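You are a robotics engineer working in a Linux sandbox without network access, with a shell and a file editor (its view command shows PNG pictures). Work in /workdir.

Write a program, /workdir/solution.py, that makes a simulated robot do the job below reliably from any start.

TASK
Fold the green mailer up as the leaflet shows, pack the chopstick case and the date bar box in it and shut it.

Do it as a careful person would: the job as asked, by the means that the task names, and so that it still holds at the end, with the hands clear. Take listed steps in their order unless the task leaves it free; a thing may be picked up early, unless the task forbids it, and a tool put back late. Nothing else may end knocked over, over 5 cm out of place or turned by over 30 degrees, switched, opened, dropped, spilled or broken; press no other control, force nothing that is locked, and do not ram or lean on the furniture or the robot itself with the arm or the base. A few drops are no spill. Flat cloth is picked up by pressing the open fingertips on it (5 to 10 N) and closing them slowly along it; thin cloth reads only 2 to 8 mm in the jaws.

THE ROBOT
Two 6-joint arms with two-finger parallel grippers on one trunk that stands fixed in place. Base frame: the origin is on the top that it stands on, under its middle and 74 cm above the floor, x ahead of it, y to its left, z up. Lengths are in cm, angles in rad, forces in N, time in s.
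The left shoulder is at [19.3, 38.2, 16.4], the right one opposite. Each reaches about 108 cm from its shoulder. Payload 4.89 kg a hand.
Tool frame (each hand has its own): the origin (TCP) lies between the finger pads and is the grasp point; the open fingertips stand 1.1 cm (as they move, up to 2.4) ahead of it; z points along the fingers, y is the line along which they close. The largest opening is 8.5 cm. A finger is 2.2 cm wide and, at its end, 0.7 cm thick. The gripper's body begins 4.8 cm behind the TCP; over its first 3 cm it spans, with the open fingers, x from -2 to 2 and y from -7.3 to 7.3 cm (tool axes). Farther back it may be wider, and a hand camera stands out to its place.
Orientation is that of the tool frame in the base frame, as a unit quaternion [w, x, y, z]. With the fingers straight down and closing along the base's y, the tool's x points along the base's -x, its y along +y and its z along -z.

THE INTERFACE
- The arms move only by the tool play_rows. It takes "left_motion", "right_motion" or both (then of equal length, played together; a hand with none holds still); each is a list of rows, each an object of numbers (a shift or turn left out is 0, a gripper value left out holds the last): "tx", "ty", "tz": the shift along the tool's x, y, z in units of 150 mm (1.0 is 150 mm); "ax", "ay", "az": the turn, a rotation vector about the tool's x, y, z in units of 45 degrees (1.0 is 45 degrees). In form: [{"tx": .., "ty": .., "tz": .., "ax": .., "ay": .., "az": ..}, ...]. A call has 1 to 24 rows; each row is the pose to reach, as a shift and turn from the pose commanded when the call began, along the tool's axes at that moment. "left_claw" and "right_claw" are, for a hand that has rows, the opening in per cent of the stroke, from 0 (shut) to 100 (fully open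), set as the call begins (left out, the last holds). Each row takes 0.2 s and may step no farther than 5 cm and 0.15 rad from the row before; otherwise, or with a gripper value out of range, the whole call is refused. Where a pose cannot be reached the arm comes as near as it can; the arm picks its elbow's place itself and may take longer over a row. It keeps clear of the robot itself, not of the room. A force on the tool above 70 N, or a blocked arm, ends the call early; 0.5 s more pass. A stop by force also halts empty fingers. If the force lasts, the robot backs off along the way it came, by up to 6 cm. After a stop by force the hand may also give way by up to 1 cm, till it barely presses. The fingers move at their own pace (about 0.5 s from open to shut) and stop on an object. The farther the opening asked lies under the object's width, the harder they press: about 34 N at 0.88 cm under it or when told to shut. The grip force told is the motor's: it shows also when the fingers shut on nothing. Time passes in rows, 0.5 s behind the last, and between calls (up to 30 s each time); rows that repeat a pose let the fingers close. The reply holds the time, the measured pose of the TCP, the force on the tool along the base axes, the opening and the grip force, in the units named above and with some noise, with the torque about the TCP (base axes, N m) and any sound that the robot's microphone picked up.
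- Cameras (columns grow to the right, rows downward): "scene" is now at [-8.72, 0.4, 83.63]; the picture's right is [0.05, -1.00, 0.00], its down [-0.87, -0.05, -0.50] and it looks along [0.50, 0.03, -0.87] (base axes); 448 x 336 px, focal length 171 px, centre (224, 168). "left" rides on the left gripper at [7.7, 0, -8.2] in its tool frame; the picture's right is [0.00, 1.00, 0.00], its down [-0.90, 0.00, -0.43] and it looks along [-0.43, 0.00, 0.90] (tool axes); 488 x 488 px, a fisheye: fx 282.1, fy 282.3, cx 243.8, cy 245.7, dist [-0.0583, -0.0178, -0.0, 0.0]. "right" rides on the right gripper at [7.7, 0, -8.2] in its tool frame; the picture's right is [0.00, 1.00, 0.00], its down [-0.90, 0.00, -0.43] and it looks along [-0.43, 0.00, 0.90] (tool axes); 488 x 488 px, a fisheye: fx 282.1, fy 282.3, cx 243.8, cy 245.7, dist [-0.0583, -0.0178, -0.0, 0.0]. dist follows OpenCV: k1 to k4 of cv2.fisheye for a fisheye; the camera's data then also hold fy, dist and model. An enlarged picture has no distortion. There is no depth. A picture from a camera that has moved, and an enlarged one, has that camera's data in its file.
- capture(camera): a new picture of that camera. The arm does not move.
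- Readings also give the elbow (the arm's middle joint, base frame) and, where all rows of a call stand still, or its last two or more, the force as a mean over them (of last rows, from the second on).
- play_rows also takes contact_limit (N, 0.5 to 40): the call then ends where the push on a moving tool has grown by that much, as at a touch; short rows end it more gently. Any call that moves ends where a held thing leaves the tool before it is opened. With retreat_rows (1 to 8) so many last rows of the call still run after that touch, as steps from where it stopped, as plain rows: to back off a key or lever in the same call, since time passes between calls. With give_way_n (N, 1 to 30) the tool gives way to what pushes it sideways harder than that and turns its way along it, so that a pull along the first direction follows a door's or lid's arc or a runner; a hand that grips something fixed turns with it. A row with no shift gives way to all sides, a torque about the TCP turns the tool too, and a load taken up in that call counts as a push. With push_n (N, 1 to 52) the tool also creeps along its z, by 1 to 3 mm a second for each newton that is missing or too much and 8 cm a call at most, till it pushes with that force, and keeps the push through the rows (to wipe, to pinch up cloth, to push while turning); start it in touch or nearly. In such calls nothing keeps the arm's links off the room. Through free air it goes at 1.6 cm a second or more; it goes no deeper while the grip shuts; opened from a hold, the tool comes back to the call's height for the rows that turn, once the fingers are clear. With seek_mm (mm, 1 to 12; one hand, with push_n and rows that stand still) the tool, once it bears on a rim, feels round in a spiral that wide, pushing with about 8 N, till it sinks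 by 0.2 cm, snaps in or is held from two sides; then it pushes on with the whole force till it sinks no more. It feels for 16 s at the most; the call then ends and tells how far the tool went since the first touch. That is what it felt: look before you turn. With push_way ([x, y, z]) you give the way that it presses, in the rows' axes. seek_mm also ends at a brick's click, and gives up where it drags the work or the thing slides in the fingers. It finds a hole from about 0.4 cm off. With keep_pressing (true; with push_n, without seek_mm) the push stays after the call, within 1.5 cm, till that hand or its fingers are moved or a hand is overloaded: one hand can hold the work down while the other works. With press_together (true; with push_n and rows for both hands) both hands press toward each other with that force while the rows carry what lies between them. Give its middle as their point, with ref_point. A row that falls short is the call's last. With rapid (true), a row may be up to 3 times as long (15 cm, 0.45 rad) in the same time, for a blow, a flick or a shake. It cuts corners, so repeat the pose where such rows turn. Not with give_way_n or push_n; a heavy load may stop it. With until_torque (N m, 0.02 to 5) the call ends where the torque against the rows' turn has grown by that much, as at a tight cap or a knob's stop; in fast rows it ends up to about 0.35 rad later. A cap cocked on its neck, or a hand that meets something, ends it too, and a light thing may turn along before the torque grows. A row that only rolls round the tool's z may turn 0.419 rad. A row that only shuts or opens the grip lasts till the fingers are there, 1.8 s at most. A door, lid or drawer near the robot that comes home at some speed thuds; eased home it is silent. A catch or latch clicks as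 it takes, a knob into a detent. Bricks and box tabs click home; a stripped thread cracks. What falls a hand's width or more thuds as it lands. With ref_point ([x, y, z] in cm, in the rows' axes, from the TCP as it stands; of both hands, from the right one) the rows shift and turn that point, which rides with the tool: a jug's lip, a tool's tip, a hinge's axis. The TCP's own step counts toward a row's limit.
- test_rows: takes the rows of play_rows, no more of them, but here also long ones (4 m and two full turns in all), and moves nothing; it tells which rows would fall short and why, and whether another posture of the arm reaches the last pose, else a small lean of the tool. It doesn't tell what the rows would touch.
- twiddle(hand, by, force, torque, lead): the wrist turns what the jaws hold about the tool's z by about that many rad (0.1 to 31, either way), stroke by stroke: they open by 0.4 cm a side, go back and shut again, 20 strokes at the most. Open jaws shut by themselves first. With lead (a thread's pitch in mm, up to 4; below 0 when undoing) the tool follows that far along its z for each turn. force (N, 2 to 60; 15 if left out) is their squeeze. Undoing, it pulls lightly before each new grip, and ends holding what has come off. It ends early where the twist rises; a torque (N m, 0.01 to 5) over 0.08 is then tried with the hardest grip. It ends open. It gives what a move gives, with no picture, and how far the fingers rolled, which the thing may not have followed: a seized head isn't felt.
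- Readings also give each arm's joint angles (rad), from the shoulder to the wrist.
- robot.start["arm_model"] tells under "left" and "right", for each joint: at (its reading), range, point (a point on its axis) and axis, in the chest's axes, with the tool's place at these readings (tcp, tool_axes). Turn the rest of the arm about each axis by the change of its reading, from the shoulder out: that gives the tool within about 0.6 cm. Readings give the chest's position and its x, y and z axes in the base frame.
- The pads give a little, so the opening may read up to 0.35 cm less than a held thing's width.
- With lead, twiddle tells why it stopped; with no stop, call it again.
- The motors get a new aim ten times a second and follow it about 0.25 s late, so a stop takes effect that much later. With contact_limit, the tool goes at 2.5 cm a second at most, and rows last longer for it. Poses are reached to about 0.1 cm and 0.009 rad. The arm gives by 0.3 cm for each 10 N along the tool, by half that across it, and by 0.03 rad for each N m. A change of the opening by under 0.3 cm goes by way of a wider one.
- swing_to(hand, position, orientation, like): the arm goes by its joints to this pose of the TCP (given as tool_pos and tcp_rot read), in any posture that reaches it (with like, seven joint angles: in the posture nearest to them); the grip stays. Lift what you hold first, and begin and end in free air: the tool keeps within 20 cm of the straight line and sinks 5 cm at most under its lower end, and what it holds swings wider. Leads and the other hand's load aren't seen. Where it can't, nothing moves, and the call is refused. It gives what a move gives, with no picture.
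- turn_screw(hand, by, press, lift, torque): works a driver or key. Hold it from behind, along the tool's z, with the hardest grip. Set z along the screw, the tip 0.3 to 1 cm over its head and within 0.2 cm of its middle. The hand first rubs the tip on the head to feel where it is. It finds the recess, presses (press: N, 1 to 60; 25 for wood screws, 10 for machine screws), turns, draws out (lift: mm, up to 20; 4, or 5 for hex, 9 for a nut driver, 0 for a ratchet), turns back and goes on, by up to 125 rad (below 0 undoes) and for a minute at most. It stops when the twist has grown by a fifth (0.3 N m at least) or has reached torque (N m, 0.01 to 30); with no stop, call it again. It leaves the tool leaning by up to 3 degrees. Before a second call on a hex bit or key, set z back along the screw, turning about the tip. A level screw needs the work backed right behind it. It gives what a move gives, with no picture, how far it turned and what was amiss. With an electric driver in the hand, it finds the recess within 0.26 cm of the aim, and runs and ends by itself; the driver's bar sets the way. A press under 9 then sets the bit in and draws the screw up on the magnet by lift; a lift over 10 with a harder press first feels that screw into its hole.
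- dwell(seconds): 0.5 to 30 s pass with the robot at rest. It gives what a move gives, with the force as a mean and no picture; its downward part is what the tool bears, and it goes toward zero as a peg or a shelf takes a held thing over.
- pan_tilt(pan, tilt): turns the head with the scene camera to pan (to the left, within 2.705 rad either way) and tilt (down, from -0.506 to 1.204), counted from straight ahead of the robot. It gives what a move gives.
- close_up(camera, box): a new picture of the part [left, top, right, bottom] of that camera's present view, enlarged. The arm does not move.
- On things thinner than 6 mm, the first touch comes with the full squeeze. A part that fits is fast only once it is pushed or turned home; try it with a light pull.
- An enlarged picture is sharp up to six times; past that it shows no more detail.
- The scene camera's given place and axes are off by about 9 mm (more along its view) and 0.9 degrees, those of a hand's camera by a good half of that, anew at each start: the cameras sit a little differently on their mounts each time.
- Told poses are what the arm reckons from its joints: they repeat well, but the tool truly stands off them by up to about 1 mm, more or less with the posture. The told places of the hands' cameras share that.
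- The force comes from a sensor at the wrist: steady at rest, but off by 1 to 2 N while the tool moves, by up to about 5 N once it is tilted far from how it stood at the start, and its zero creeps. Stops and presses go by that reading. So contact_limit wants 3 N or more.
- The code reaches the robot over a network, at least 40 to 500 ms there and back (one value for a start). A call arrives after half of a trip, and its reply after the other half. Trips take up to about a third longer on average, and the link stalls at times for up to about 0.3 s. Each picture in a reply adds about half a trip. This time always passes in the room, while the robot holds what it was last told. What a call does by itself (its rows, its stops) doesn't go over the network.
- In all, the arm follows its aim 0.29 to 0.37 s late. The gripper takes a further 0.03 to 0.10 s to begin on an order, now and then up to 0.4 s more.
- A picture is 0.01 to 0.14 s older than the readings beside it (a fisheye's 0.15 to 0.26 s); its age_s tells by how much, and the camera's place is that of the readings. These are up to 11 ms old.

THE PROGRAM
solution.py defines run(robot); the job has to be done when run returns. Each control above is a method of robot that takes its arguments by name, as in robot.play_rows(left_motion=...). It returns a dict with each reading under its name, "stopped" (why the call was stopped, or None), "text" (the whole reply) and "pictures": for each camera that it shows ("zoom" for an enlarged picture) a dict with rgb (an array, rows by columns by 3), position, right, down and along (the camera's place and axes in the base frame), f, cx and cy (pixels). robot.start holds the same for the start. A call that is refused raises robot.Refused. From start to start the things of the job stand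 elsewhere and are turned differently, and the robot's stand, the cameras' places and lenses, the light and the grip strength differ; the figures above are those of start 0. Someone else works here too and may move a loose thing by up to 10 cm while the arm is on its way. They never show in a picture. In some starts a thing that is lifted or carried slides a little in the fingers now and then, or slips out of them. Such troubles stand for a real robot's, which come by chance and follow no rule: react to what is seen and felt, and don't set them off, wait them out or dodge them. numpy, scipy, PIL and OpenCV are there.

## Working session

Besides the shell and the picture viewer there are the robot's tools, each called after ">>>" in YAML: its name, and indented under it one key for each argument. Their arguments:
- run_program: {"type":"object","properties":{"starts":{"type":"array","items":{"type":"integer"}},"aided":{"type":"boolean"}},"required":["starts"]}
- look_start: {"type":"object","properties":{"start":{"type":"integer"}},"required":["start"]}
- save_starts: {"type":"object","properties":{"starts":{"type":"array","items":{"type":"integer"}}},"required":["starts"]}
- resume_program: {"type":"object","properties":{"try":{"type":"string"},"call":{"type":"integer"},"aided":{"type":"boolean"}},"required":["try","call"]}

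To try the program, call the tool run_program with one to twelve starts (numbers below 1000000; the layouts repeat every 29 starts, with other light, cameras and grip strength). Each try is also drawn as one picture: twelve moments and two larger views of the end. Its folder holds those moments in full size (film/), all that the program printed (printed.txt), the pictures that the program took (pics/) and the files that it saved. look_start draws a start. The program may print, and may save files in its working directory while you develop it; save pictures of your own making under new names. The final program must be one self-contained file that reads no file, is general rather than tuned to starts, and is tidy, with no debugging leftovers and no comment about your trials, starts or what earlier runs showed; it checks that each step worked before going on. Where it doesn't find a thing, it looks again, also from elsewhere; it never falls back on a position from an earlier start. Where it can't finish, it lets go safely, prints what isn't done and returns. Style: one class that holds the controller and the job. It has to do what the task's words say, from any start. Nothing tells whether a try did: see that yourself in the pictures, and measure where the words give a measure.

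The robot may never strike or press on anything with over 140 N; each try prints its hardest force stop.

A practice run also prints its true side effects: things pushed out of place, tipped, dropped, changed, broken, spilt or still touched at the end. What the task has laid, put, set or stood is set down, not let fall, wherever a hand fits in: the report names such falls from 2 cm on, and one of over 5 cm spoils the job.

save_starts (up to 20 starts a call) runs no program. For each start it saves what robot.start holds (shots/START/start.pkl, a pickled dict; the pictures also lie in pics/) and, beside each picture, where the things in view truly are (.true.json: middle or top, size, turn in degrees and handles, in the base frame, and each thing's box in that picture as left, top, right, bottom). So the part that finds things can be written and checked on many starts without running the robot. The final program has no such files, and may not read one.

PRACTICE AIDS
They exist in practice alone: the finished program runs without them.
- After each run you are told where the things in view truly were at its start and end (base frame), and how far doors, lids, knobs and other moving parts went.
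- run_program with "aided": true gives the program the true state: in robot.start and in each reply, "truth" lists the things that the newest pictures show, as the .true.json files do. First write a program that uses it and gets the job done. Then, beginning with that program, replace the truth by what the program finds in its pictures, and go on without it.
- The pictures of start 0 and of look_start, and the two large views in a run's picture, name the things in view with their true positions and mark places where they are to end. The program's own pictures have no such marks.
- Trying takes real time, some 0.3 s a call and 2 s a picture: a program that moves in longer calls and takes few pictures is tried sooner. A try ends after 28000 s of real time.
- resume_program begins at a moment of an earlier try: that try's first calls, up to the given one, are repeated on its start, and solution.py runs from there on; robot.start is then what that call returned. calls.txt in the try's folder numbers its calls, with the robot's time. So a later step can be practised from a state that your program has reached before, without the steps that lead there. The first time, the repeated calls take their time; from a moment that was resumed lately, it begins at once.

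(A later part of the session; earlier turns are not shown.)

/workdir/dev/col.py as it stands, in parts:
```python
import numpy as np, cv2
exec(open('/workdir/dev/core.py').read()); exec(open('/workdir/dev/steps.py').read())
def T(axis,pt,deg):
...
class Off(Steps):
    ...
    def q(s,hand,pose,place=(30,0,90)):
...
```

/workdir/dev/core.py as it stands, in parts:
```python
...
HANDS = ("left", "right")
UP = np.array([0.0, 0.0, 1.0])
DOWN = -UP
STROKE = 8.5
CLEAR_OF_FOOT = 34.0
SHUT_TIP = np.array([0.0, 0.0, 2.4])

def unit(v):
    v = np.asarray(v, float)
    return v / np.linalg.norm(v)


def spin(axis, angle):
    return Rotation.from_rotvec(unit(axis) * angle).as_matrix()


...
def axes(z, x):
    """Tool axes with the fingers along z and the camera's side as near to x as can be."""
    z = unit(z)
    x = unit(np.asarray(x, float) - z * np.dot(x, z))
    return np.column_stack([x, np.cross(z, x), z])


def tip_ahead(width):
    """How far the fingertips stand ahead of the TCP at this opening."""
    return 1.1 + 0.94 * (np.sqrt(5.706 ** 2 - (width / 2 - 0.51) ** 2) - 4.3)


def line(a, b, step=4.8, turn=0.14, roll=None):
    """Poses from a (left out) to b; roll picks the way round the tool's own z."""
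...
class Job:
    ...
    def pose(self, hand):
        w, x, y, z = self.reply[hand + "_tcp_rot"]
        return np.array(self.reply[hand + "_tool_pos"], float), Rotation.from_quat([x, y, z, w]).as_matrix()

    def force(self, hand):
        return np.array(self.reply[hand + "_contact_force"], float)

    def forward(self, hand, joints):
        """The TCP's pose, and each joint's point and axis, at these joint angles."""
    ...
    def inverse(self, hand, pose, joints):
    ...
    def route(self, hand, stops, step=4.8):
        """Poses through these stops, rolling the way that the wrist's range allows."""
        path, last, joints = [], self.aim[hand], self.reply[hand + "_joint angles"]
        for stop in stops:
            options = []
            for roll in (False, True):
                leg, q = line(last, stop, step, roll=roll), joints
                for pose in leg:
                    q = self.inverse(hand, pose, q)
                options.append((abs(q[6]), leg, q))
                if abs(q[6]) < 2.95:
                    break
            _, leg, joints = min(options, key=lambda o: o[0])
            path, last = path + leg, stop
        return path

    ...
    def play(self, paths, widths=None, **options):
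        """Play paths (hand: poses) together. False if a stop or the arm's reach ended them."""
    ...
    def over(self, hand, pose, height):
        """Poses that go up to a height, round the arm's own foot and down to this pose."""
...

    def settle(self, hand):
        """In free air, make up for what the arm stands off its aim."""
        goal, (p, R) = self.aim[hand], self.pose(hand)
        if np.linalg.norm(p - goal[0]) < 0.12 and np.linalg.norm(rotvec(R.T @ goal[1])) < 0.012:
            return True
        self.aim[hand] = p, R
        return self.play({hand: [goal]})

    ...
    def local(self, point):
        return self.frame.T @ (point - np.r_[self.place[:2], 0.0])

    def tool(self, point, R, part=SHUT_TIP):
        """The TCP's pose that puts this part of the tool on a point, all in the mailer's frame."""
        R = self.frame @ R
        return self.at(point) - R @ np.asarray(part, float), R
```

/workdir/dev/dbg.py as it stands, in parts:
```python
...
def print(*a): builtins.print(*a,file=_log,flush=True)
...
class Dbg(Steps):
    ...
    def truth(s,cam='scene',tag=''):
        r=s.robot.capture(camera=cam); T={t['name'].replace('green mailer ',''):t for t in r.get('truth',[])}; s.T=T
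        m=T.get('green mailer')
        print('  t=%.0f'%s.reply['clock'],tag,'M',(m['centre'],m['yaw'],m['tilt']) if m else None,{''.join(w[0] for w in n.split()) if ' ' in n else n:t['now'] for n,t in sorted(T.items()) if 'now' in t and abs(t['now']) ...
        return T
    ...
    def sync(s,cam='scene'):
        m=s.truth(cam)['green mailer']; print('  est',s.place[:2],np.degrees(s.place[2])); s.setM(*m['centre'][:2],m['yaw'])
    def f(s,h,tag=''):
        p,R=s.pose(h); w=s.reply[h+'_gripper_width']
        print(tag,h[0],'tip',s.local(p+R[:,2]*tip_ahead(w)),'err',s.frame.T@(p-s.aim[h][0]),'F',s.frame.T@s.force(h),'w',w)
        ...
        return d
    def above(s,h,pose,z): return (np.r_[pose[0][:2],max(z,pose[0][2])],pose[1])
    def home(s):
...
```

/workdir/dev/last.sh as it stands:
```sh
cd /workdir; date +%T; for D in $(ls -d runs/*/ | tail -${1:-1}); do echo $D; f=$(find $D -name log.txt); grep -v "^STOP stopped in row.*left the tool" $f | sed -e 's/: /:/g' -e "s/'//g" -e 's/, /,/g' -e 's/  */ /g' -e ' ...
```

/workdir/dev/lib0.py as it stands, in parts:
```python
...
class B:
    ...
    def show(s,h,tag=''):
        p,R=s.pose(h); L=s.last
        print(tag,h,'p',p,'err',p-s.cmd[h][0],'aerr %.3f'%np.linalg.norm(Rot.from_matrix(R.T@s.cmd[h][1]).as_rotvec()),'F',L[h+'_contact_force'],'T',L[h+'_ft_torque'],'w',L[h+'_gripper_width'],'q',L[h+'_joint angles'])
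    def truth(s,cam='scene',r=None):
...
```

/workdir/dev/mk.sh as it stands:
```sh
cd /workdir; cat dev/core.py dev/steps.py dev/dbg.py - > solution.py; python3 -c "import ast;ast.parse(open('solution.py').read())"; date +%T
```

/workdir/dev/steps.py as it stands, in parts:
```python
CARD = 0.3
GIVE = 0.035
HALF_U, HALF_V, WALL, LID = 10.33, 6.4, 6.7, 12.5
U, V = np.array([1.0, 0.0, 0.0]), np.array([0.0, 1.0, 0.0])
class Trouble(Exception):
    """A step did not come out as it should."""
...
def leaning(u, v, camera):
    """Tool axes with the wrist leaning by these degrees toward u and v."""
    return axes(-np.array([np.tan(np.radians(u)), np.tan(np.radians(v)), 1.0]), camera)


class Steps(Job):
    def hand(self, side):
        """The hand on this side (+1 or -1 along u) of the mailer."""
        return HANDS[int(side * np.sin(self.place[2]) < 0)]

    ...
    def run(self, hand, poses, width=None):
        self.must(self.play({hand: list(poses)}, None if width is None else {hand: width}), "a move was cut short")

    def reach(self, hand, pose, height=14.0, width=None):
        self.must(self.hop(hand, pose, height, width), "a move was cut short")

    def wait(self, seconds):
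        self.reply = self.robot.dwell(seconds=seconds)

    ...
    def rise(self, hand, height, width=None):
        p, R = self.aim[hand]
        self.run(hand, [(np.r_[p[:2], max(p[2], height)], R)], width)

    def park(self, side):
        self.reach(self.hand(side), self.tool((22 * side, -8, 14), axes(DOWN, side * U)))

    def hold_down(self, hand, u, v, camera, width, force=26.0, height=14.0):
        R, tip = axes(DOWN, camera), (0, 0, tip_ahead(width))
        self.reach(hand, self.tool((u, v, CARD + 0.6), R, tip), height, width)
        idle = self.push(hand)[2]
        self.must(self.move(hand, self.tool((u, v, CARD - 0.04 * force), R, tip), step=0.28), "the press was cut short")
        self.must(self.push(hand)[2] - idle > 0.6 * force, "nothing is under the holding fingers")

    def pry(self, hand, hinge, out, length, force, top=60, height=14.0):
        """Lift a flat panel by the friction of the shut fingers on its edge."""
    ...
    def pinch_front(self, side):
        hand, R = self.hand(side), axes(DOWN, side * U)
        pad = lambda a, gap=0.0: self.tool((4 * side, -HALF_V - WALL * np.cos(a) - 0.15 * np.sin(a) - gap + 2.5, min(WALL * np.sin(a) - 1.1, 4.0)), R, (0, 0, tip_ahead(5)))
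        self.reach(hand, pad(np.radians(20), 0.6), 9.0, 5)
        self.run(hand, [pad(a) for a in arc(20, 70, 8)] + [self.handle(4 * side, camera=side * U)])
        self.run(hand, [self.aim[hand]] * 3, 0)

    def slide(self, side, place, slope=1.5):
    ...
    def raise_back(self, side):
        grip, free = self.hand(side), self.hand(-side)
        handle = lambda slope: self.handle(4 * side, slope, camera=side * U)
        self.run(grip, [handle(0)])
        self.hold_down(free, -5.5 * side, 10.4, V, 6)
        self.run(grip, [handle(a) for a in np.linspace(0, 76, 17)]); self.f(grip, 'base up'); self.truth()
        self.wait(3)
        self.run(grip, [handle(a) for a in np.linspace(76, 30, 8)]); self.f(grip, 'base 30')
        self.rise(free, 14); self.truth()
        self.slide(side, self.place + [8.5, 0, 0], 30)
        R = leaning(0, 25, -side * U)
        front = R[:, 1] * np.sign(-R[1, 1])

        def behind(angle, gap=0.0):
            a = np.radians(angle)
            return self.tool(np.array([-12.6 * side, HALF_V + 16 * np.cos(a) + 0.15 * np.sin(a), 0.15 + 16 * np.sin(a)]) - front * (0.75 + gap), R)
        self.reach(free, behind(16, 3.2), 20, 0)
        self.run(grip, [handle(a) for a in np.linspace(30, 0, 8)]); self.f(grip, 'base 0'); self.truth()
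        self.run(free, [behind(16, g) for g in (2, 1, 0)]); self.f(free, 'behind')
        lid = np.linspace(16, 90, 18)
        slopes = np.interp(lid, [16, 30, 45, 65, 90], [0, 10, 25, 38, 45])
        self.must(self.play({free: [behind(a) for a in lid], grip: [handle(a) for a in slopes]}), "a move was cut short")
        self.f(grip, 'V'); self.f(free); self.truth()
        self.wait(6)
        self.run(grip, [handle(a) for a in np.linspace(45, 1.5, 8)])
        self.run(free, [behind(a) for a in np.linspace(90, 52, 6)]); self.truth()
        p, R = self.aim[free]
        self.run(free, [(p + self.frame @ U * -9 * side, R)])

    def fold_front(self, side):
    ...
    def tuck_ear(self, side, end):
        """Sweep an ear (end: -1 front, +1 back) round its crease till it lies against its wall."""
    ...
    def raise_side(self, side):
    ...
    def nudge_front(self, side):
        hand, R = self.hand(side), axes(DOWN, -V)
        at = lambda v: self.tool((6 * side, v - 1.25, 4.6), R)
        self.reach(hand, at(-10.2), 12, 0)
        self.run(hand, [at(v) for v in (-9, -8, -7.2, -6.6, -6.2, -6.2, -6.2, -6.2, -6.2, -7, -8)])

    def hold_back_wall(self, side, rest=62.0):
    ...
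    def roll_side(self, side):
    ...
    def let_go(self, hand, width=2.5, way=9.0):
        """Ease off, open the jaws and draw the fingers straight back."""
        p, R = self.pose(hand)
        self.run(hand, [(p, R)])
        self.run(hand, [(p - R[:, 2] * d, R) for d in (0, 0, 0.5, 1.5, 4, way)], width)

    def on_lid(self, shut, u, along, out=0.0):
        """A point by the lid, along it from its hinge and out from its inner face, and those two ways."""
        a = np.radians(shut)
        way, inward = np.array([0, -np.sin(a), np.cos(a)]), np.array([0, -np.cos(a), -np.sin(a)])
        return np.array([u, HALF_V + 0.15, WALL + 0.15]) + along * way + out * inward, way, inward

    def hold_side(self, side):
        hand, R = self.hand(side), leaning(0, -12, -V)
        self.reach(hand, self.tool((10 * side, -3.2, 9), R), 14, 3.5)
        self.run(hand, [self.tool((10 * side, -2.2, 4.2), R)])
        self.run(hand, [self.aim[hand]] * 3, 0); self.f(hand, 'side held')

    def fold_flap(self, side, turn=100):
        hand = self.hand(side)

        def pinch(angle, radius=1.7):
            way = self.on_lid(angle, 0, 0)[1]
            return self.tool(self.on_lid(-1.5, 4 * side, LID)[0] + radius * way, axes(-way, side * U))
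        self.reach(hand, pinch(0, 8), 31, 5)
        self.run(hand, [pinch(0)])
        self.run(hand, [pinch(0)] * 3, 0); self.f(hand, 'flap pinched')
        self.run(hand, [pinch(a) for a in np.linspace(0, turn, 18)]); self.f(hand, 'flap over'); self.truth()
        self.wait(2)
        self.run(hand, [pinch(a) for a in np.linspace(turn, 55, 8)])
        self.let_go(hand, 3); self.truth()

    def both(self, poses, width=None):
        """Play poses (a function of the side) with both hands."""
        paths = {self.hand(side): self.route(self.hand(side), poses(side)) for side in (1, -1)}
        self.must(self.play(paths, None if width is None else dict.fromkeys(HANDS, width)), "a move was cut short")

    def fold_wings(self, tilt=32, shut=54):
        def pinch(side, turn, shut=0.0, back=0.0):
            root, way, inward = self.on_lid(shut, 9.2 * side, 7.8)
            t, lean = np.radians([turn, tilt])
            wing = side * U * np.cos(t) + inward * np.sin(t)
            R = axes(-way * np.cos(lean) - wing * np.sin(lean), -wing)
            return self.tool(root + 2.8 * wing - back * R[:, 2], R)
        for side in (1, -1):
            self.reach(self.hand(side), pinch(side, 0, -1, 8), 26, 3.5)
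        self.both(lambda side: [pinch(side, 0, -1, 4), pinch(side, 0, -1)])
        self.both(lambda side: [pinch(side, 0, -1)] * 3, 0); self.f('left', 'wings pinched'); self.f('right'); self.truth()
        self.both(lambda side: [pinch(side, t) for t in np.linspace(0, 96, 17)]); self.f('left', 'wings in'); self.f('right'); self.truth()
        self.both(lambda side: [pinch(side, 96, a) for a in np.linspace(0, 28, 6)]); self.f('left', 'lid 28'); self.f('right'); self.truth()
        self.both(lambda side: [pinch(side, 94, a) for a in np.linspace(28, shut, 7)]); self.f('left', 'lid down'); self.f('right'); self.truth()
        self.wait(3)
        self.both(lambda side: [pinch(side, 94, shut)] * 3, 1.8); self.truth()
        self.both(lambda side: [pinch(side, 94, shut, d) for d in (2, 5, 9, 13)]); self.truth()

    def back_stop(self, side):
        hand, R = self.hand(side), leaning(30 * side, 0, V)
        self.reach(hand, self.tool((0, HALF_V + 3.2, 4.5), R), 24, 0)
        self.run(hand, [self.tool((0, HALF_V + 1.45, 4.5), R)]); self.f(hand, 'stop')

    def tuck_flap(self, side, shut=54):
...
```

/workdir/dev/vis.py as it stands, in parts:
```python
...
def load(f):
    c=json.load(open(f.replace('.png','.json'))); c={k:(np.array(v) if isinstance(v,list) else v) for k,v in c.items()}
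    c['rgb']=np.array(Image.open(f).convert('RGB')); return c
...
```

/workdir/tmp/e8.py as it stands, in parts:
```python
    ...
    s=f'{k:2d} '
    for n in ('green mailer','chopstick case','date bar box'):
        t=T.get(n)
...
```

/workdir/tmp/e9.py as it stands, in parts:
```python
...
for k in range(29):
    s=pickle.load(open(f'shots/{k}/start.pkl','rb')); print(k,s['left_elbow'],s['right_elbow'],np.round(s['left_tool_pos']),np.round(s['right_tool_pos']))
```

View /workdir/tmp/m.png

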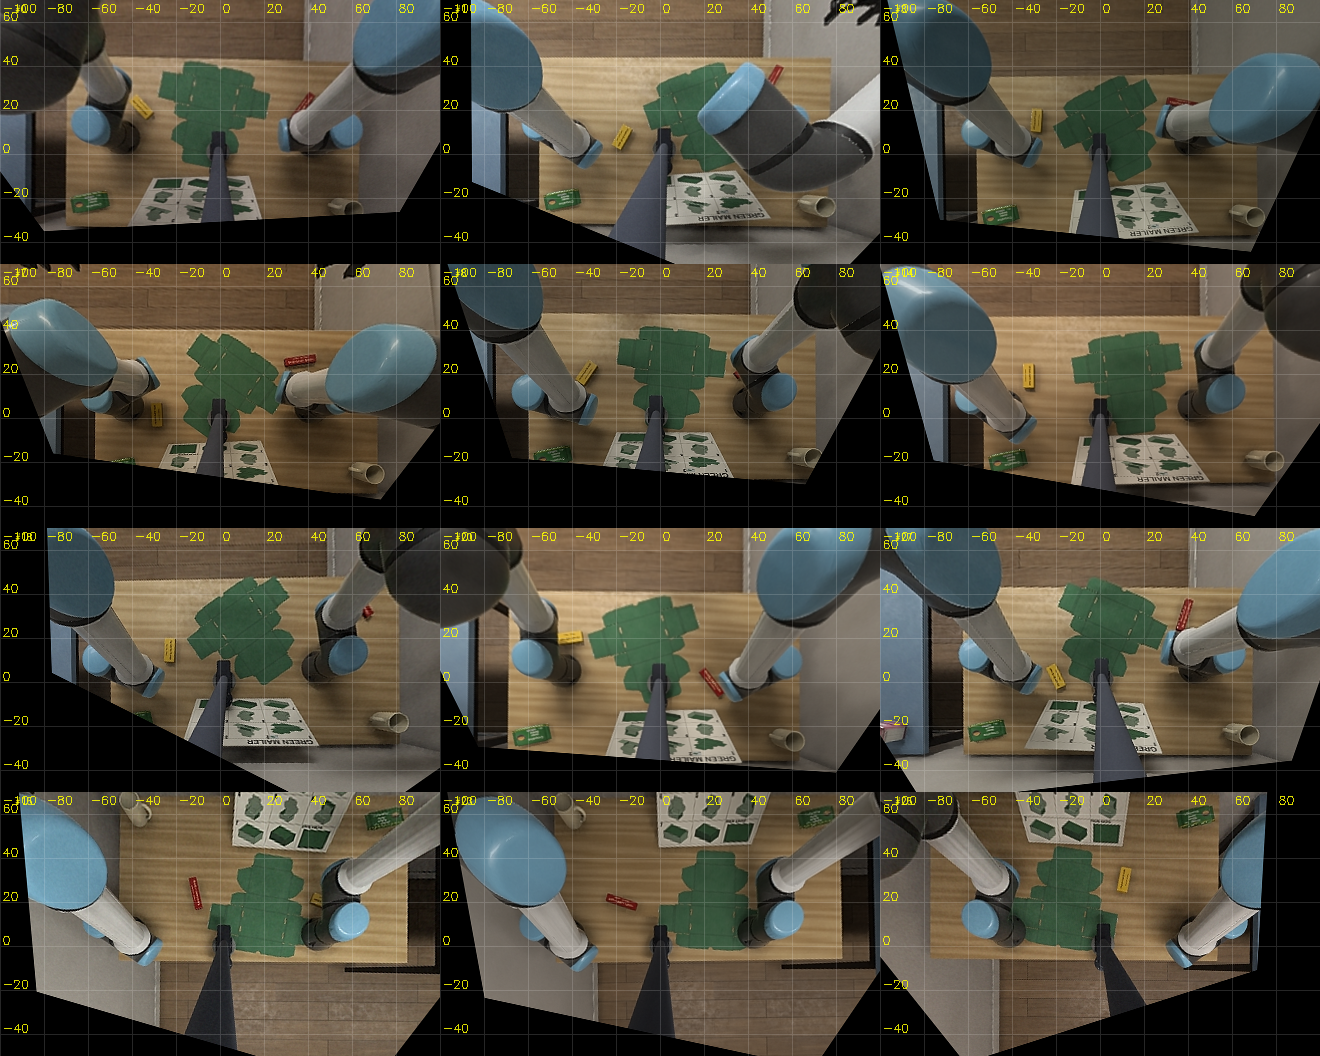

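```bash
cd /workdir; python3 - <<'E'
s=open('dev/steps.py').read()
old=s[s.index("        def pinch(angle, radius=1.7):"):s.index("    def both(self")]
new='''        def pinch(flap, shut=-1.5, radius=1.7):
            way = self.on_lid(shut + flap, 0, 0)[1]
            return self.tool(self.on_lid(shut, 4 * side, LID)[0] + radius * way, axes(-way, side * U))
        self.reach(hand, pinch(0, radius=7.5), 29, 5)
        self.run(hand, [pinch(0)])
        self.run(hand, [pinch(0)] * 3, 0); self.f(hand, 'flap pinched')
        self.run(hand, [pinch(a) for a in np.linspace(0, turn, 18)]); self.f(hand, 'flap over'); self.truth()
        self.wait(2)
        self.run(hand, [pinch(a, b) for a, b in np.linspace((turn, 0), (55, 46), 10)]); self.f(hand, 'lid over'); self.truth()
        self.wait(2)
        self.run(hand, [pinch(55, b) for b in np.linspace(46, 23, 5)])
        self.let_go(hand, 3); self.truth()

'''
s=s.replace(old,new)
old=s[s.index("        for side in (1, -1):\n            self.reach(self.hand(side), pinch(side, 0, -1, 8)"):s.index("        self.wait(3)\n        self.both(lambda side: [pinch(side, 94, shut)] * 3")]
new='''        for side in (1, -1):
            self.reach(self.hand(side), pinch(side, 0, rest, 5.5), 20, 4)
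        self.both(lambda side: [pinch(side, 0, rest)])
        self.both(lambda side: [pinch(side, 0, rest)] * 3, 0); self.f('left', 'wings pinched'); self.f('right'); self.truth()
        self.both(lambda side: [pinch(side, t, np.interp(t, [0, 50], [rest, 15])) for t in np.linspace(0, 96, 17)]); self.f('left', 'wings in'); self.f('right'); self.truth()
        self.both(lambda side: [pinch(side, 96, a) for a in np.linspace(15, 36, 5)]); self.f('left', 'lid 36'); self.f('right'); self.truth()
        self.both(lambda side: [pinch(side, 94, a) for a in np.linspace(36, shut, 5)]); self.f('left', 'lid down'); self.f('right'); self.truth()
'''
s=s.replace(old,new).replace("def fold_wings(self, tilt=32, shut=54):","def fold_wings(self, rest=23, tilt=32, shut=54):")
open('dev/steps.py','w').write(s)
E
cat > dev/dry.py <<'E'
import pickle, inspect, builtins, numpy as np
exec(open('/workdir/dev/col.py').read())
def seg(X,a,c):
    t=np.clip((X-a)@(c-a)/((c-a)@(c-a)),0,1); return np.linalg.norm(X-a-t[:,None]*(c-a),axis=1).min()
def margins(o,hand,q):
    k=1 if hand=='left' else -1
    p,R,pts,ax=o.forward(hand,q)
    L=lambda a,b:np.linspace(a,b,8); sh=pts[1]; c=np.array([6,42*k,sh[2]]); el=pts[3]; el2=el+(sh-c)-((el-c)@ax[1])*ax[1]; foot=np.array([6,42*k,0.]); grip=L(pts[6],p-R[:,2]*5); cam=p+R@[7.7,0,-9]
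    m=min(seg(L(pts[5],pts[6]),sh,el2)-14.2,seg(grip,c,sh)-12.5,seg(cam[None],c,sh)-10.1,seg(grip,foot,foot+[0,0,8])-20.1,seg(pts[4][None],foot,foot+[0,0,18])-14.4)
    X=np.vstack([L(pts[3],pts[4]),L(pts[4],pts[5]),L(pts[5],pts[6]),L(pts[6],p),cam])
    A=np.vstack([X,el2])
    return dict(m=m,elx=min(el[0],el2[0]),y=-(A[:,1]*k).max(),x=-A[:,0].max(),z=np.vstack([pts[4:],cam+[0,0,3]])[:,2].min(),q6=175-abs(np.degrees(q[6])),mast=np.linalg.norm(X[:,:2],axis=1).min()),X
class Fake:
    class Refused(Exception): pass
    def __init__(s,k):
        s.start=pickle.load(open(f'/workdir/shots/{k}/start.pkl','rb')); s.o=Job(s.start and s); s.cmd=dict(s.o.aim); s.q={h:np.array(s.start[h+'_joint angles']) for h in HANDS}
        s.w={h:8.5 for h in HANDS}; s.t=0; s.log={}; s.X={h:margins(s.o,h,s.q[h])[1] for h in HANDS}
    def rep(s):
        r={'clock':s.t,'stopped':None,'text':'every row is in reach'}
        for h in HANDS:
            x,y,z,w=Rotation.from_matrix(s.cmd[h][1]).as_quat()
            r.update({h+'_tool_pos':s.cmd[h][0],h+'_tcp_rot':[w,x,y,z],h+'_contact_force':[0,0,0],h+'_ft_torque':[0,0,0],h+'_gripper_width':s.w[h],h+'_joint angles':s.q[h]})
        return r
    def dwell(s,seconds): s.t+=seconds+.5; return s.rep()
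    def play_rows(s,**a):
        names=[f.function for f in inspect.stack(0)][::-1]; i=max([j for j,n in enumerate(names) if n in ('main','work')]); tag=names[i+1]
        if not s.log or not list(s.log)[-1].endswith(':'+tag): s.log[f'{len(s.log)}:{tag}']={}
        D=s.log[list(s.log)[-1]]; c0=dict(s.cmd); n=0
        for h in HANDS:
            if h+'_claw' in a: s.w[h]=a[h+'_claw']*.085
        for j in range(24):
            for h in HANDS:
                rows=a.get(h+'_motion') or []
                if j>=len(rows): continue
                n=j+1; r=rows[j]; p,R=c0[h]
                s.cmd[h]=(p+R@np.array([r['tx'],r['ty'],r['tz']])*15,R@Rotation.from_rotvec(np.array([r['ax'],r['ay'],r['az']])*np.pi/4).as_matrix())
                s.q[h]=s.o.inverse(h,s.cmd[h],s.q[h]); M,s.X[h]=margins(s.o,h,s.q[h])
                M['miss']=-np.linalg.norm(s.o.forward(h,s.q[h])[0]-s.cmd[h][0]); M['other']=np.linalg.norm(s.X['left'][:,None]-s.X['right'][None],axis=2).min()
                for k,v in M.items(): D[h[0]+'.'+k]=min(D.get(h[0]+'.'+k,1e9),v)
        s.t+=.2*n+.7; return s.rep()
    LIM=dict(m=1.5,elx=-17,y=-58,x=-62,z=7,q6=5,mast=11,miss=-.2,other=11)
    def report(s,full=False):
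        for n,D in s.log.items():
            bad=' '.join('%s %.1f'%(k,v) for k,v in D.items() if full or v<s.LIM[k[2:]])
            if bad: print('  ',n,bad)
        print('   t',round(s.t))
class Dry(Steps):
    fine=False
    def must(s,*a): pass
    def f(s,*a): pass
    dbg=truth=sync=f
    def ang(s,n,d): return d
    def home(s): s.play({h:s.over(h,(np.array([42,36*k,26.]),axes(DOWN,(0,k,0))),26) for h,k in zip(HANDS,(1,-1))},{'left':0,'right':0})
E
cat > tmp/d1.py <<'E'
exec(open('dev/dry.py').read())
def main(b):
    b.place=np.array([25.3,2.1,np.radians(79)]); b.home(); P=(30,0,np.pi/2)
    b.hold_down('left',3.5,2.2,U,6); b.pry('right',(2.5,-6.4,0),-V,6.7,12); b.pinch_front(-1); b.rise('left',14)
    b.slide(-1,P); b.raise_back(-1); b.slide(-1,P); b.fold_front(-1); b.park(-1); b.park(1); b.place=np.array(P,float)
    b.hold_down('left',6.5,0,U,7,22); b.tuck_ear(-1,1); b.tuck_ear(-1,-1); b.park(-1); b.park(1)
    b.hold_down('right',-6.5,0,-U,7,22); b.tuck_ear(1,1); b.tuck_ear(1,-1)
    b.raise_side(1); b.nudge_front(1); b.park(1); b.rise('right',14); b.place=np.array(P,float)
    b.hold_back_wall(-1); b.roll_side(1); b.let_go('right')
    b.raise_side(-1); b.roll_side(-1); b.let_go('right'); b.park(-1); b.let_go('left'); b.park(1); b.place=np.array(P,float)
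    b.hold_side(1); b.fold_flap(-1); b.let_go('left',3.5); b.park(1); b.park(-1)
    b.fold_wings(); b.park(-1)
    b.back_stop(1); b.tuck_flap(-1); b.park(-1); b.rise('left',20); b.park(1)
r=Fake(0); main(Dry(r)); r.report()
E
time python3 tmp/d1.py
```

```text
   0:home l.y -71.0
   2:pry r.other 10.9
   3:pinch_front r.other 9.9
   4:rise l.other 9.9
   5:slide r.other 9.9
   6:raise_back l.elx -26.4 l.y -60.9
   8:fold_front r.other 9.2 l.elx -24.2 l.y -58.9 l.other 9.2
   11:tuck_ear r.m 1.3
   14:tuck_ear l.m 1.3
   29:fold_flap r.x -67.5
   31:park r.x -64.7
   32:fold_wings l.x -74.0 r.x -74.0
   33:park r.x -74.0
   34:back_stop l.x -74.0
   35:tuck_flap r.other 9.9
   t 446
real	0m3.873s
user	0m3.325s
sys	0m0.253s
```

```bash
cd /workdir; python3 - <<'E'
s=open('dev/core.py').read()
s=s.replace('''    def settle(self, hand):''','''    def within_reach(self, hand, path):
        """Whether the arm can follow these poses with its elbow clear of the wall behind."""
        joints = self.reply[hand + "_joint angles"]
        for pose in path:
            joints = self.inverse(hand, pose, joints)
            if self.forward(hand, joints)[2][3, 0] < ELBOW_BACK or abs(joints[6]) > 3.0:
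                return False
        picks = np.unique(np.linspace(0, len(path) - 1, 20).round().astype(int))
        rows = self.rows(hand, [path[k] for k in picks])
        return "fall short" not in self.robot.test_rows(**{hand + "_motion": rows})["text"]

    def settle(self, hand):''').replace("CLEAR_OF_FOOT = 34.0","CLEAR_OF_FOOT = 34.0\nELBOW_BACK = -20.0")
open('dev/core.py','w').write(s)
s=open('dev/steps.py').read()
s=s.replace('''    def on_lid(self''','''    def grasps(self, size, centre, yaw):
        """Ways to take an item by its sides, as (hand, lean, camera, TCP pose), the best first."""
        length, width, _ = size
        near = HANDS[int(centre[1] < 0)]
        outward = unit(np.r_[centre - self.model[near]["point"][0][:2], 0])
        along = spin(UP, yaw) @ U
        ways = sorted((along, -along), key=lambda way: -way @ (outward + 0.5 * U))
        for lean, shift, bank in ((PACK_LEAN, 0, 0), (40, 0, 0), (50, 0.5, 0), (50, 1, 10), (60, 1, 0), (60, 1, 16)):
            for way in ways[:1 if ways[1][0] < -0.6 else 2]:
                across = np.cross(UP, way)
                across *= np.sign(across @ outward)
                a, b = np.radians([lean, bank])
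                back = way * np.sin(a) + np.cos(a) * (UP * np.cos(b) + across * np.sin(b))
                tip = np.r_[centre, 0.3 + 1.1 * np.sin(a) + (width / 2 + 1.5) * np.sin(b)] + way * shift * (length / 2 - 3.5)
                for camera in (-1, 1)[:2 if lean < 45 else 1]:
                    R = axes(-back, camera * way)
                    yield near, lean, camera, way, (tip + back * tip_ahead(width), R)

    def take(self, size, centre, yaw):
        for hand, lean, camera, way, (p, R) in self.grasps(size, centre, yaw):
            above = (p + UP * 4.5, R)
            if self.within_reach(hand, self.over(hand, above, 11) + line(above, (p, R))):
                break
        else:
            raise Trouble("the item is out of reach")
        print('take', hand, lean, camera, way)
        self.reach(hand, above, 11, size[1] + 2.2)
        self.run(hand, [(p, R)])
        self.run(hand, [(p, R)] * 3, size[1] - 0.6); self.f(hand, 'gripped')
        self.must(abs(self.reply[hand + "_gripper_width"] - size[1]) < 0.5, "the item is not in the jaws")
        self.run(hand, [(p + UP * 1.5, R), above])
        return hand, lean, camera, way, (p, R)

    def pack(self, name, size, v, bank):
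        for _ in range(3):
            centre, yaw = self.find(name)
            hand, lean, camera, way, (p, R) = self.take(size, centre, yaw)
            side = 1 if hand == self.hand(1) else -1
            if lean == PACK_LEAN:
                break
            turn = spin(UP, -np.arctan2(way[1], way[0]))
            p, R = self.at((29 * side, 2, 0)) + turn @ (p - np.r_[centre, 0]), turn @ R
            self.reach(hand, (p + UP * 3, R), 9)
            self.run(hand, [(p + UP * 0.8, R), (p + UP * 0.1, R)])
            self.run(hand, [(p + UP * 0.1, R)] * 2 + [(p + UP * 5, R)], size[1] + 2)
        R = spin(U, np.radians(-bank)) @ leaning(PACK_LEAN * side, 0, camera * side * U)
        low = CARD + 0.35 + 1.1 * np.sin(np.radians(PACK_LEAN)) + size[1] / 2 * np.sin(np.radians(bank))
        at = lambda u, v, z: self.tool((u * side, v, z), R, (0, 0, tip_ahead(size[1])))
        self.reach(hand, at(17, -7, 10.5), 11)
        self.run(hand, [at(4, -4, 10.5), at(0, -1.8, 10), at(0, -1.6, 6), at(0, v, 3.4), at(0, v, low + 0.8), at(0, v, low)]); self.f(hand, 'set'); self.truth(hand)
        self.run(hand, [at(0, v, low)] * 3 + [at(0, v, 3.4), at(0, -1.6, 6), at(0, -2.5, 10)], size[1] + 0.5); self.f(hand, 'out'); self.truth(hand)
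        return side

    def shove_back(self, side, width):
        hand, R = self.hand(side), leaning(PACK_LEAN * side, 0, -V)
        at = lambda v, z: self.tool((0, v - 1.1, z), R)
        self.reach(hand, self.tool((0, -6, 10), R), 10, 0)
        self.run(hand, [at(-3.3, 8), at(-3.3, 1.1)]); self.f(hand, 'before')
        self.run(hand, [at(v, 1.1) for v in np.linspace(-3.3, HALF_V - 0.4 - width, 6)]); self.f(hand, 'shoved')
        self.run(hand, [at(0, 1.3), at(-2, 4), at(-4, 10)]); self.truth(hand)

    def on_lid(self''').replace("GIVE = 0.035","GIVE = 0.035\nPACK_LEAN = 25")
open('dev/steps.py','w').write(s)
s=open('dev/dbg.py').read()
s=s.replace("    def above(s","""    def find(s,n):
        for c in ('scene','left','right'):
            T=s.truth(c)
            if n in T: s.items[n]=T[n]; break
        t=s.items[n]; print('  item',n,t['centre'],t['yaw']); return np.array(t['centre'][:2]),np.radians(t['yaw'])
    items={'chopstick case':{'centre':[20.5,-36.6,1],'yaw':145},'date bar box':{'centre':[19.1,33.5,1],'yaw':45}}
    def above(s""").replace("if 'now' in t and abs(t['now'])>0.9})","if 'now' in t and abs(t['now'])>0.9 and (s.all or any(k in n for k in ('lid','flap','front wall','back wall')))},[(s.local(np.array(t['centre'])).round(1).tolist(),t['yaw'],t.get('tilt')) for n,t in T.items() if n in s.items and s.show])").replace("    fine=False","    fine=False; all=True; show=False")
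open('dev/dbg.py','w').write(s)
E
grep -n "36[23]\.[0-9] s" runs/033_start0/calls.txt
bash dev/mk.sh <<'E'
def main(b,robot):
    b.sync(); b.all=False; b.show=True
    try:
        s=b.pack('date bar box',(10.5,4.6,2.0),-0.5,0); b.sync(); b.shove_back(s,4.6); b.park(s); b.sync()
        s=b.pack('chopstick case',(14,3.4,1.9),-1.4,5); b.park(s); b.sync()
    except Trouble as e:
        print(e)
        for s in (1,-1): b.rise(b.hand(s),14); b.park(s)
    b.show=False
    b.hold_side(1); b.fold_flap(-1); b.let_go('left',3.5); b.park(1); b.park(-1); b.sync()
    b.fold_wings(b.ang('lid',23)); b.park(-1); b.sync()
    b.back_stop(1); b.tuck_flap(-1); b.park(-1); b.rise('left',20); b.park(1); b.wait(5); b.truth()
E
cat > tmp/d2.py <<'E'
exec(open('dev/dry.py').read())
Fake.test_rows=lambda s,**a: s.rep()
def main(b):
    b.home(); b.place=np.array([30,0,np.pi/2]); b.park(1); b.park(-1)
    L=[((19.1,33.5),45),((28,29),0),((20.5,-36.6),145),((28,-29),0)]
    b.find=lambda n:(lambda c,a:(np.array(c),np.radians(a)))(*L.pop(0))
    b.within_reach=lambda h,path:Job.within_reach(b,h,path) and ok(b,h,path)
    s=b.pack('date bar box',(10.5,4.6,2.0),-0.5,0); b.shove_back(s,4.6); b.park(s)
    s=b.pack('chopstick case',(14,3.4,1.9),-1.4,5); b.park(s)
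def ok(b,h,path):
    q=b.reply[h+'_joint angles']; m=99
    for p in path: q=b.inverse(h,p,q); m=min(m,margins(b,h,q)[0]['m'])
    return m>0
r=Fake(0); main(Dry(r)); r.report()
E
python3 tmp/d2.py
```

```text
220:220 362.2 s play_rows
221:221 363.1 s play_rows
222:222 363.2 s capture
16:40:55Traceback (most recent call last):
  File "/workdir/tmp/d2.py", line 14, in <module>
    r=Fake(0); main(Dry(r)); r.report()
               ~~~~^^^^^^^^
  File "/workdir/tmp/d2.py", line 8, in main
    s=b.pack('date bar box',(10.5,4.6,2.0),-0.5,0); b.shove_back(s,4.6); b.park(s)
  File "<string>", line 284, in pack
  File "<string>", line 272, in take
Trouble: the item is out of reach
```

```bash
cd /workdir; cat > tmp/d3.py <<'E'
exec(open('dev/dry.py').read()); exec(open('tmp/items.txt').read())
import re
r=Fake(0); b=Dry(r)
def main(b): b.home()
main(b)
def parts(h,q):
    o=b;k=1 if h=='left' else -1
    p,R,pts,ax=o.forward(h,q)
    L=lambda a,b:np.linspace(a,b,8); sh=pts[1]; c=np.array([6,42*k,sh[2]]); el=pts[3]; el2=el+(sh-c)-((el-c)@ax[1])*ax[1]; foot=np.array([6,42*k,0.]); grip=L(pts[6],p-R[:,2]*5); cam=p+R@[7.7,0,-9]
    return np.array([seg(L(pts[5],pts[6]),sh,el2)-14.2,seg(grip,c,sh)-12.5,seg(cam[None],c,sh)-10.1,seg(grip,foot,foot+[0,0,8])-20.1,seg(pts[4][None],foot,foot+[0,0,18])-14.4]),el[0],np.degrees(q[3]),np.degrees(q[6])
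def solve(h,pose):
    q=b.reply[h+'_joint angles']
    for p in b.over(h,pose,11): q=b.inverse(h,p,q)
    return q
lines=[l for l in open('runs/032_start29/log.txt') if 'near' in l]
rows=[]
for (k,n,x,y,a),l in zip(ITEMS,lines):
    res=l.split('near')[1].split('|')[0].split()
    out=unit(np.array([x-6,y+42,0])); ax=spin(UP,np.radians(a))@U; ax=ax*np.sign(ax@out)
    for i,lean in enumerate((25,0)):
        rr=res[2*i:2*i+2]; st='ok' if 'ok' in rr else 'B' if any(s[0]=='B' and 'p' not in s for s in rr) else '?'
        cam=1 if rr[0]=='ok' else -1
        z=-(UP*np.cos(np.radians(lean))+ax*np.sin(np.radians(lean))); R=axes(z,cam*ax)
        P,el,q3,q6=parts('right',solve('right',(np.array([x,y,0.9])-2.1*z,R)))
        rows.append((st,P.min(),k,n,lean,P.round(1),round(q3)))
for t in sorted(rows,key=lambda t:t[1]):
    if (t[0]=='ok' and t[1]<1) or (t[0]=='B' and t[1]>-3.5): print(t[0],*t[2:])
print()
for g in b.grasps((10.5,4.6,2),np.array([19.1,33.5]),np.radians(45)):
    P,el,q3,q6=parts(g[0],solve(g[0],g[4])); print(g[1],g[2],g[3].round(1),P.round(1),round(el),round(q3),round(q6))
E
python3 tmp/d3.py
```

```text
B 4 d 0 [-2.7  3.9 -0.4  1.1 -3.2] 163
B 17 d 0 [-2.7  3.9  1.6  1.1 -3.2] 163
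B 10 c 0 [-2.7  3.9  2.4  1.1 -3.2] 163
B 4 c 0 [-2.7  4.   1.5  1.2 -3.1] 163
B 28 c 0 [-2.7  4.   1.5  1.2 -3.1] 163
B 21 c 0 [-2.6  4.1  7.2  1.2 -3.1] 163
B 5 c 25 [ 1.3  3.3 -1.6 -3.   1.6] 156
B 23 d 0 [-2.4  4.5  8.5  1.5 -2.8] 163
B 7 c 0 [-2.4  4.5 11.4  1.6 -2.8] 162
B 13 d 25 [-1.3  5.5  4.9 -2.4 -1.5] 161
B 27 d 0 [-1.8  5.7  8.4  2.5 -2.1] 162
ok 24 c 25 [ 0.9  5.9  3.3 -2.1  1. ] 157
B 8 c 25 [ 1.6  3.2 -2.  -1.4  2. ] 156
B 12 d 0 [-1.5  6.1  1.9  2.8 -1.8] 161
B 25 c 0 [-1.5  6.2  4.4  2.9 -1.7] 161
B 3 c 25 [-1.6  6.1  6.2 -1.6 -1.7] 161
B 3 d 25 [ 1.8  3.5 -1.7 -1.3  2.2] 155
B 27 c 0 [-1.4  6.3  1.9  3.  -1.6] 161
B 1 d 0 [-1.3  6.4  3.1  3.1 -1.6] 161
ok 13 c 25 [ 2.5  6.2  2.4 -1.4  2.8] 155
B 7 c 25 [-1.   9.1 11.6  2.1 -0.9] 160
ok 2 c 25 [ 3.3  5.7  1.  -0.9  3.6] 153
ok 24 d 25 [ 3.3  6.8  2.8 -0.7  3.6] 154
B 14 d 25 [ 3.2  5.  -0.  -0.5  3.5] 154
ok 1 c 0 [0.1 8.6 4.3 4.9 0. ] 159
ok 6 c 25 [3.  8.1 5.1 0.1 3.3] 154
ok 10 d 25 [3.4 5.2 0.2 0.2 3.7] 153
ok 8 d 25 [4.4 7.6 3.3 0.5 5. ] 152
ok 9 c 25 [ 2.3  4.2 14.2  0.6  2.6] 155
ok 11 c 25 [4.4 6.7 1.9 0.7 4.9] 152
ok 20 c 25 [ 2.5  4.4 14.4  0.8  2.7] 155

25 -1 [0.7 0.7 0. ] [-3.3 -1.3 -6.3 -3.6 -1.4] -14 160 6
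25 1 [0.7 0.7 0. ] [-3.3 -1.3  8.8 -3.6 -1.4] -14 160 -174
40 -1 [0.7 0.7 0. ] [ 0.5  0.9 -3.9 -2.9  2.4] -3 155 4
40 1 [0.7 0.7 0. ] [ 0.5  0.9 11.1 -2.9  2.4] -3 155 -176
50 -1 [0.7 0.7 0. ] [ 3.9  2.6 -1.  -2.1  6.1] 5 150 3
50 -1 [0.7 0.7 0. ] [ 6.4  4.1  1.8 -0.9  8.8] 6 146 14
60 -1 [0.7 0.7 0. ] [ 7.   4.3  2.  -1.2  9.9] 12 145 2
60 -1 [0.7 0.7 0. ] [ 8.7  5.1  4.4 -0.4 12.3] 13 142 19
```

```bash
cd /workdir; sed -i 's/seg(grip,foot,foot+\[0,0,8\])-20.1/seg(grip,foot,foot+[0,0,8])-17/' dev/dry.py; python3 tmp/d2.py
```

```text
take left 50 -1 [0.70710678 0.70710678 0.        ]
take left 25 -1 [1. 0. 0.]
take right 50 -1 [ 0.81915204 -0.57357644 -0.        ]
take right 25 -1 [1. 0. 0.]
   0:home l.y -71.0
   2:pack l.m 0.9
   t 79
```

>>> resume_program:
  try: "033_start0"
  call: 222
  aided: true

```text
start 0: the program ran to its end; ended at 398 s after 29 calls; force stops 0; side effects: parcel flap is still touched; parcel right side is still touched; parcel right inner is still touched; picture: runs/034_start0/film.png
truly, at the start (base frame, cm): green mailer middle [25.3, 2.1, 0.2], turned 79.0 degrees; chopstick case middle [20.5, -36.6, 1.0], turned 145.0 degrees; green mailer inside top [24.9, 2.2, 0.3], turned 79.0 degrees; date bar box middle [19.1, 33.5, 1.0], turned 45.0 degrees; green mailer left front ear middle [32.4, -12.4, 0.2], turned to -0.0 degrees (shut 90.0, open 0.0); green mailer front wall middle [34.9, 0.3, 0.2], turned to 0.0 degrees (shut 90.0, open 0.0)
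truly, at the end (base frame, cm): green mailer middle [29.8, 0.0, 0.5], turned 92.0 degrees; chopstick case middle [20.5, -36.6, 1.0], turned 145.0 degrees; green mailer inside top [29.4, 0.0, 0.6], turned 92.0 degrees; date bar box middle [19.1, 33.5, 1.0], turned 45.0 degrees; green mailer right front ear middle [33.0, 10.1, 4.2], turned to 89.5 degrees (shut 90.0, open 0.0); green mailer right wall top middle [29.0, 10.0, 7.2], turned to 91.3 degrees (shut 90.0, open 0.0); green mailer right inner wall middle [29.2, 9.7, 3.9], turned to 89.1 degrees (shut 90.0, open 0.0); green mailer right outer wall middle [29.2, 10.3, 3.9], turned to 89.6 degrees (shut 90.0, open 0.0); green mailer tuck flap middle [30.7, 0.0, 17.4], turned to 76.1 degrees (shut 90.0, open 0.0); green mailer right back ear middle [25.4, 9.9, 3.8], turned to 89.5 degrees (shut 90.0, open 0.0); green mailer right lid wing middle [24.8, 11.5, 12.5], turned to 1.1 degrees (shut 90.0, open 0.0); green mailer lid middle [25.1, -0.2, 12.4], turned to 34.2 degrees (shut 90.0, open 0.0); green mailer front wall middle [36.2, 0.2, 4.2], turned to 85.5 degrees (shut 90.0, open 0.0); green mailer left lid wing middle [25.5, -11.9, 12.5], turned to 0.1 degrees (shut 90.0, open 0.0); green mailer left wall top middle [29.8, -10.0, 7.2], turned to 89.3 degrees (shut 90.0, open 0.0); green mailer back wall middle [22.9, -0.2, 3.5], turned to 84.6 degrees (shut 90.0, open 0.0)
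truly, parts that move: green mailer left front ear turns from 90 (shut) to 0 (open) degrees: -0 at the start, -0.7 to 159.5 on the way, 89.5 at the end; green mailer front wall turns from 90 (shut) to 0 (open) degrees: 0 at the start, 0 to 85.5 on the way, 85.5 at the end; green mailer right front ear turns from 90 (shut) to 0 (open) degrees: -0.7 at the start, -0.7 to 159.8 on the way, 89.5 at the end; green mailer right inner wall turns from 90 (shut) to 0 (open) degrees: -0 at the start, -0 to 154.2 on the way, 89.1 at the end; green mailer left inner wall turns from 90 (shut) to 0 (open) degrees: -0 at the start, -0 to 154.2 on the way, 89.7 at the end; green mailer right wall top turns from 90 (shut) to 0 (open) degrees: -0 at the start, -0 to 92.4 on the way, 91.3 at the end; green mailer left wall top turns from 90 (shut) to 0 (open) degrees: -0 at the start, -0 to 90.9 on the way, 89.3 at the end; green mailer right outer wall turns from 90 (shut) to 0 (open) degrees: 0.1 at the start, -0.1 to 90.5 on the way, 89.6 at the end
```

```bash
cd /workdir; bash dev/last.sh 1 200
```

```text
17:22:10
runs/034_start0/
 t=363 M ([29.6,0.1,0.2],92.0,0) {lbe:89.5,lfe:89.5,liw:89.6,low:89.6,lwt:89.8,rbe:89.6,rfe:89.5,riw:87.4,rlw:1.1,row:89.6,rwt:92.0} []
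 est [0. 0.] 0.0
 t=363 M ([29.6,0.1,0.2],92.0,0) {rlw:1.1} [([-36.4,10.4,1.0],145.0,0),([33.7,9.3,1.0],45.0,0)]
 item date bar box [19.1,33.5,1.0] 45.0
the item is out of reach
side held l tip [10.05 -2.35 4.21] err [0.05 -0.14 0.03] F [0.4 0.09 0.7] w 0.97
flap pinched r tip [-3.9 6.98 21.02] err [0.08 0.04 -0.01] F [0.21 0.29 0.4] w 0.29
flap over r tip [-3.84 5.16 19.1] err [0.15 -0.05 0.] F [-4.31 -3.15 0.1] w 0.29
 t=384 M ([29.6,0.2,0.2],92.0,0) {bw:88.0,fw:85.5,rlw:1.1,tf:99.2} []
lid over r tip [-3.82 -3.29 16.83] err [0.19 0.84 1.5] F [-3.11 14.12 51.8] w 0.32
 t=390 M ([30.4,0.0,0.2],97.0,0) {fw:85.5,lid:32.9,rlw:1.1,tf:76.4} []
 !! right hand out of reach,appro row 1 (row 1:the arm cant take that pose from this posture; short by 0.0 cm and 0.07 rad)
FAILED a move was cut short
 l tip [9.91 -2.4 4.56] err [-0.05 -0.24 0.37] F [0.57 -0.82 9.5] w 0.97
 r tip [-3.96 -0.93 17.54] err [0. 0. 0.] F [-2.33 -0.82 -0.6] w 2.99
 t=398 M ([29.8,0.0,0.5],92.0,3) {bw:84.6,fw:85.5,lid:34.2,rlw:1.1,tf:76.1} []
251 397.9 s capture
```

```bash
cd /workdir; python3 - <<'E'
s=open('dev/steps.py').read()
old=s[s.index("        self.run(hand, [pinch(a, b) for a, b in np.linspace((turn, 0)"):s.index("        self.let_go(hand, 3); self.truth()")]
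s=s.replace(old,"        self.run(hand, [pinch(a) for a in np.linspace(turn, 55, 8)])\n")
s=s.replace("leaning(0, -12, -V)\n        self.reach(hand, self.tool((10 * side, -3.2, 9), R), 14, 3.5)\n        self.run(hand, [self.tool((10 * side, -2.2, 4.2), R)])","leaning(0, -24, -V)\n        self.reach(hand, self.tool((10 * side, -3.6, 9), R), 14, 3.5)\n        self.run(hand, [self.tool((10 * side, -1.5, 4.2), R)])")
s=s.replace("def fold_wings(self, rest=23,","def fold_wings(self, rest=-1,").replace("pinch(side, t, np.interp(t, [0, 50], [rest, 15]))","pinch(side, t, np.interp(t, [0, 96], [rest, 8]))").replace("np.linspace(15, 36, 5)","np.linspace(8, 36, 6)")
open('dev/steps.py','w').write(s)
s=open('dev/core.py').read()
s=s.replace('''        return "fall short" not in self.robot.test_rows(**{hand + "_motion": rows})["text"]''','''        text = self.robot.test_rows(**{hand + "_motion": rows})["text"]; print(len(picks), text[:200])
        return "fall short" not in text''').replace("                return False\n        picks","                print('model', self.forward(hand, joints)[2][3], joints[6]); return False\n        picks")
open('dev/core.py','w').write(s)
E
bash dev/mk.sh <<'E'
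def main(b,robot):
    b.sync(); b.all=False; b.show=True
    try:
        s=b.pack('date bar box',(10.5,4.6,2.0),-0.5,0); b.sync(); b.shove_back(s,4.6); b.park(s); b.sync()
    except Trouble as e:
        print(e)
        for s in (1,-1): b.rise(b.hand(s),14); b.park(s)
    try:
        s=b.pack('chopstick case',(14,3.4,1.9),-1.4,5); b.park(s); b.sync()
    except Trouble as e:
        print(e)
        for s in (1,-1): b.rise(b.hand(s),14); b.park(s)
    b.show=False
    b.hold_side(1); p,R=b.aim['left']; b.run('left',[(p+U*d,R) for d in (1,2,3,4,5.4)]); b.sync()
    b.fold_flap(-1); b.let_go('left',3.5); b.park(1); b.park(-1); b.sync()
    b.fold_wings(); b.park(-1); b.sync()
    b.back_stop(1); b.tuck_flap(-1); b.park(-1); b.rise('left',20); b.park(1); b.wait(5); b.truth()
E
```

```text
17:23:04
```

>>> resume_program:
  try: "033_start0"
  call: 222
  aided: true

```text
start 0: the program ran to its end; ended at 520 s after 114 calls; force stops 0; side effects: none; picture: runs/035_start0/film.png
truly, at the start (base frame, cm): green mailer middle [25.3, 2.1, 0.2], turned 79.0 degrees; chopstick case middle [20.5, -36.6, 1.0], turned 145.0 degrees; green mailer inside top [24.9, 2.2, 0.3], turned 79.0 degrees; date bar box middle [19.1, 33.5, 1.0], turned 45.0 degrees; green mailer left front ear middle [32.4, -12.4, 0.2], turned to -0.0 degrees (shut 90.0, open 0.0); green mailer front wall middle [34.9, 0.3, 0.2], turned to 0.0 degrees (shut 90.0, open 0.0)
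truly, at the end (base frame, cm): green mailer middle [34.5, -0.4, 0.2], turned 91.0 degrees; chopstick case middle [36.8, -0.3, 1.3], turned 90.0 degrees; green mailer inside top [34.1, -0.4, 0.3], turned 91.0 degrees; date bar box middle [19.1, 33.5, 1.0], turned 45.0 degrees; green mailer left lid wing middle [34.6, -9.6, 9.5], turned to 88.0 degrees (shut 90.0, open 0.0); green mailer right lid wing middle [34.4, 8.9, 9.5], turned to 88.1 degrees (shut 90.0, open 0.0); green mailer left wall top middle [34.6, -10.4, 6.9], turned to 88.9 degrees (shut 90.0, open 0.0); green mailer right wall top middle [34.4, 9.7, 6.8], turned to 93.7 degrees (shut 90.0, open 0.0); green mailer left front ear middle [38.4, -10.3, 3.6], turned to 89.5 degrees (shut 90.0, open 0.0); green mailer right front ear middle [38.1, 9.7, 3.6], turned to 89.6 degrees (shut 90.0, open 0.0); green mailer left outer wall middle [34.6, -10.7, 3.5], turned to 89.6 degrees (shut 90.0, open 0.0); green mailer right outer wall middle [34.4, 10.0, 3.5], turned to 89.6 degrees (shut 90.0, open 0.0); green mailer left inner wall middle [34.6, -10.0, 3.6], turned to 90.4 degrees (shut 90.0, open 0.0); green mailer right inner wall middle [34.4, 9.3, 3.5], turned to 85.6 degrees (shut 90.0, open 0.0); green mailer tuck flap middle [39.8, -0.3, 14.2], turned to 71.4 degrees (shut 90.0, open 0.0); green mailer lid middle [32.7, -0.4, 11.2], turned to 44.9 degrees (shut 90.0, open 0.0)
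truly, parts that move: green mailer left front ear turns from 90 (shut) to 0 (open) degrees: -0 at the start, -0 to 89.5 on the way, 89.5 at the end; green mailer front wall turns from 90 (shut) to 0 (open) degrees: 0 at the start, 0 to 85.5 on the way, 85.4 at the end; green mailer left wall top turns from 90 (shut) to 0 (open) degrees: 89.8 at the start, 88.9 to 89.8 on the way, 88.9 at the end; green mailer right wall top turns from 90 (shut) to 0 (open) degrees: 92 at the start, 89.6 to 94.4 on the way, 93.7 at the end; green mailer right front ear turns from 90 (shut) to 0 (open) degrees: 89.5 at the start, 89.5 to 89.6 on the way, 89.6 at the end; green mailer left lid wing turns from 90 (shut) to 0 (open) degrees: 0.1 at the start, -0.5 to 95.4 on the way, 88 at the end; green mailer right lid wing turns from 90 (shut) to 0 (open) degrees: 1.1 at the start, 0.4 to 96.2 on the way, 88.1 at the end; green mailer left outer wall turns from 90 (shut) to 0 (open) degrees: 89.6 at the start, 89.6 to 89.6 on the way, 89.6 at the end
```

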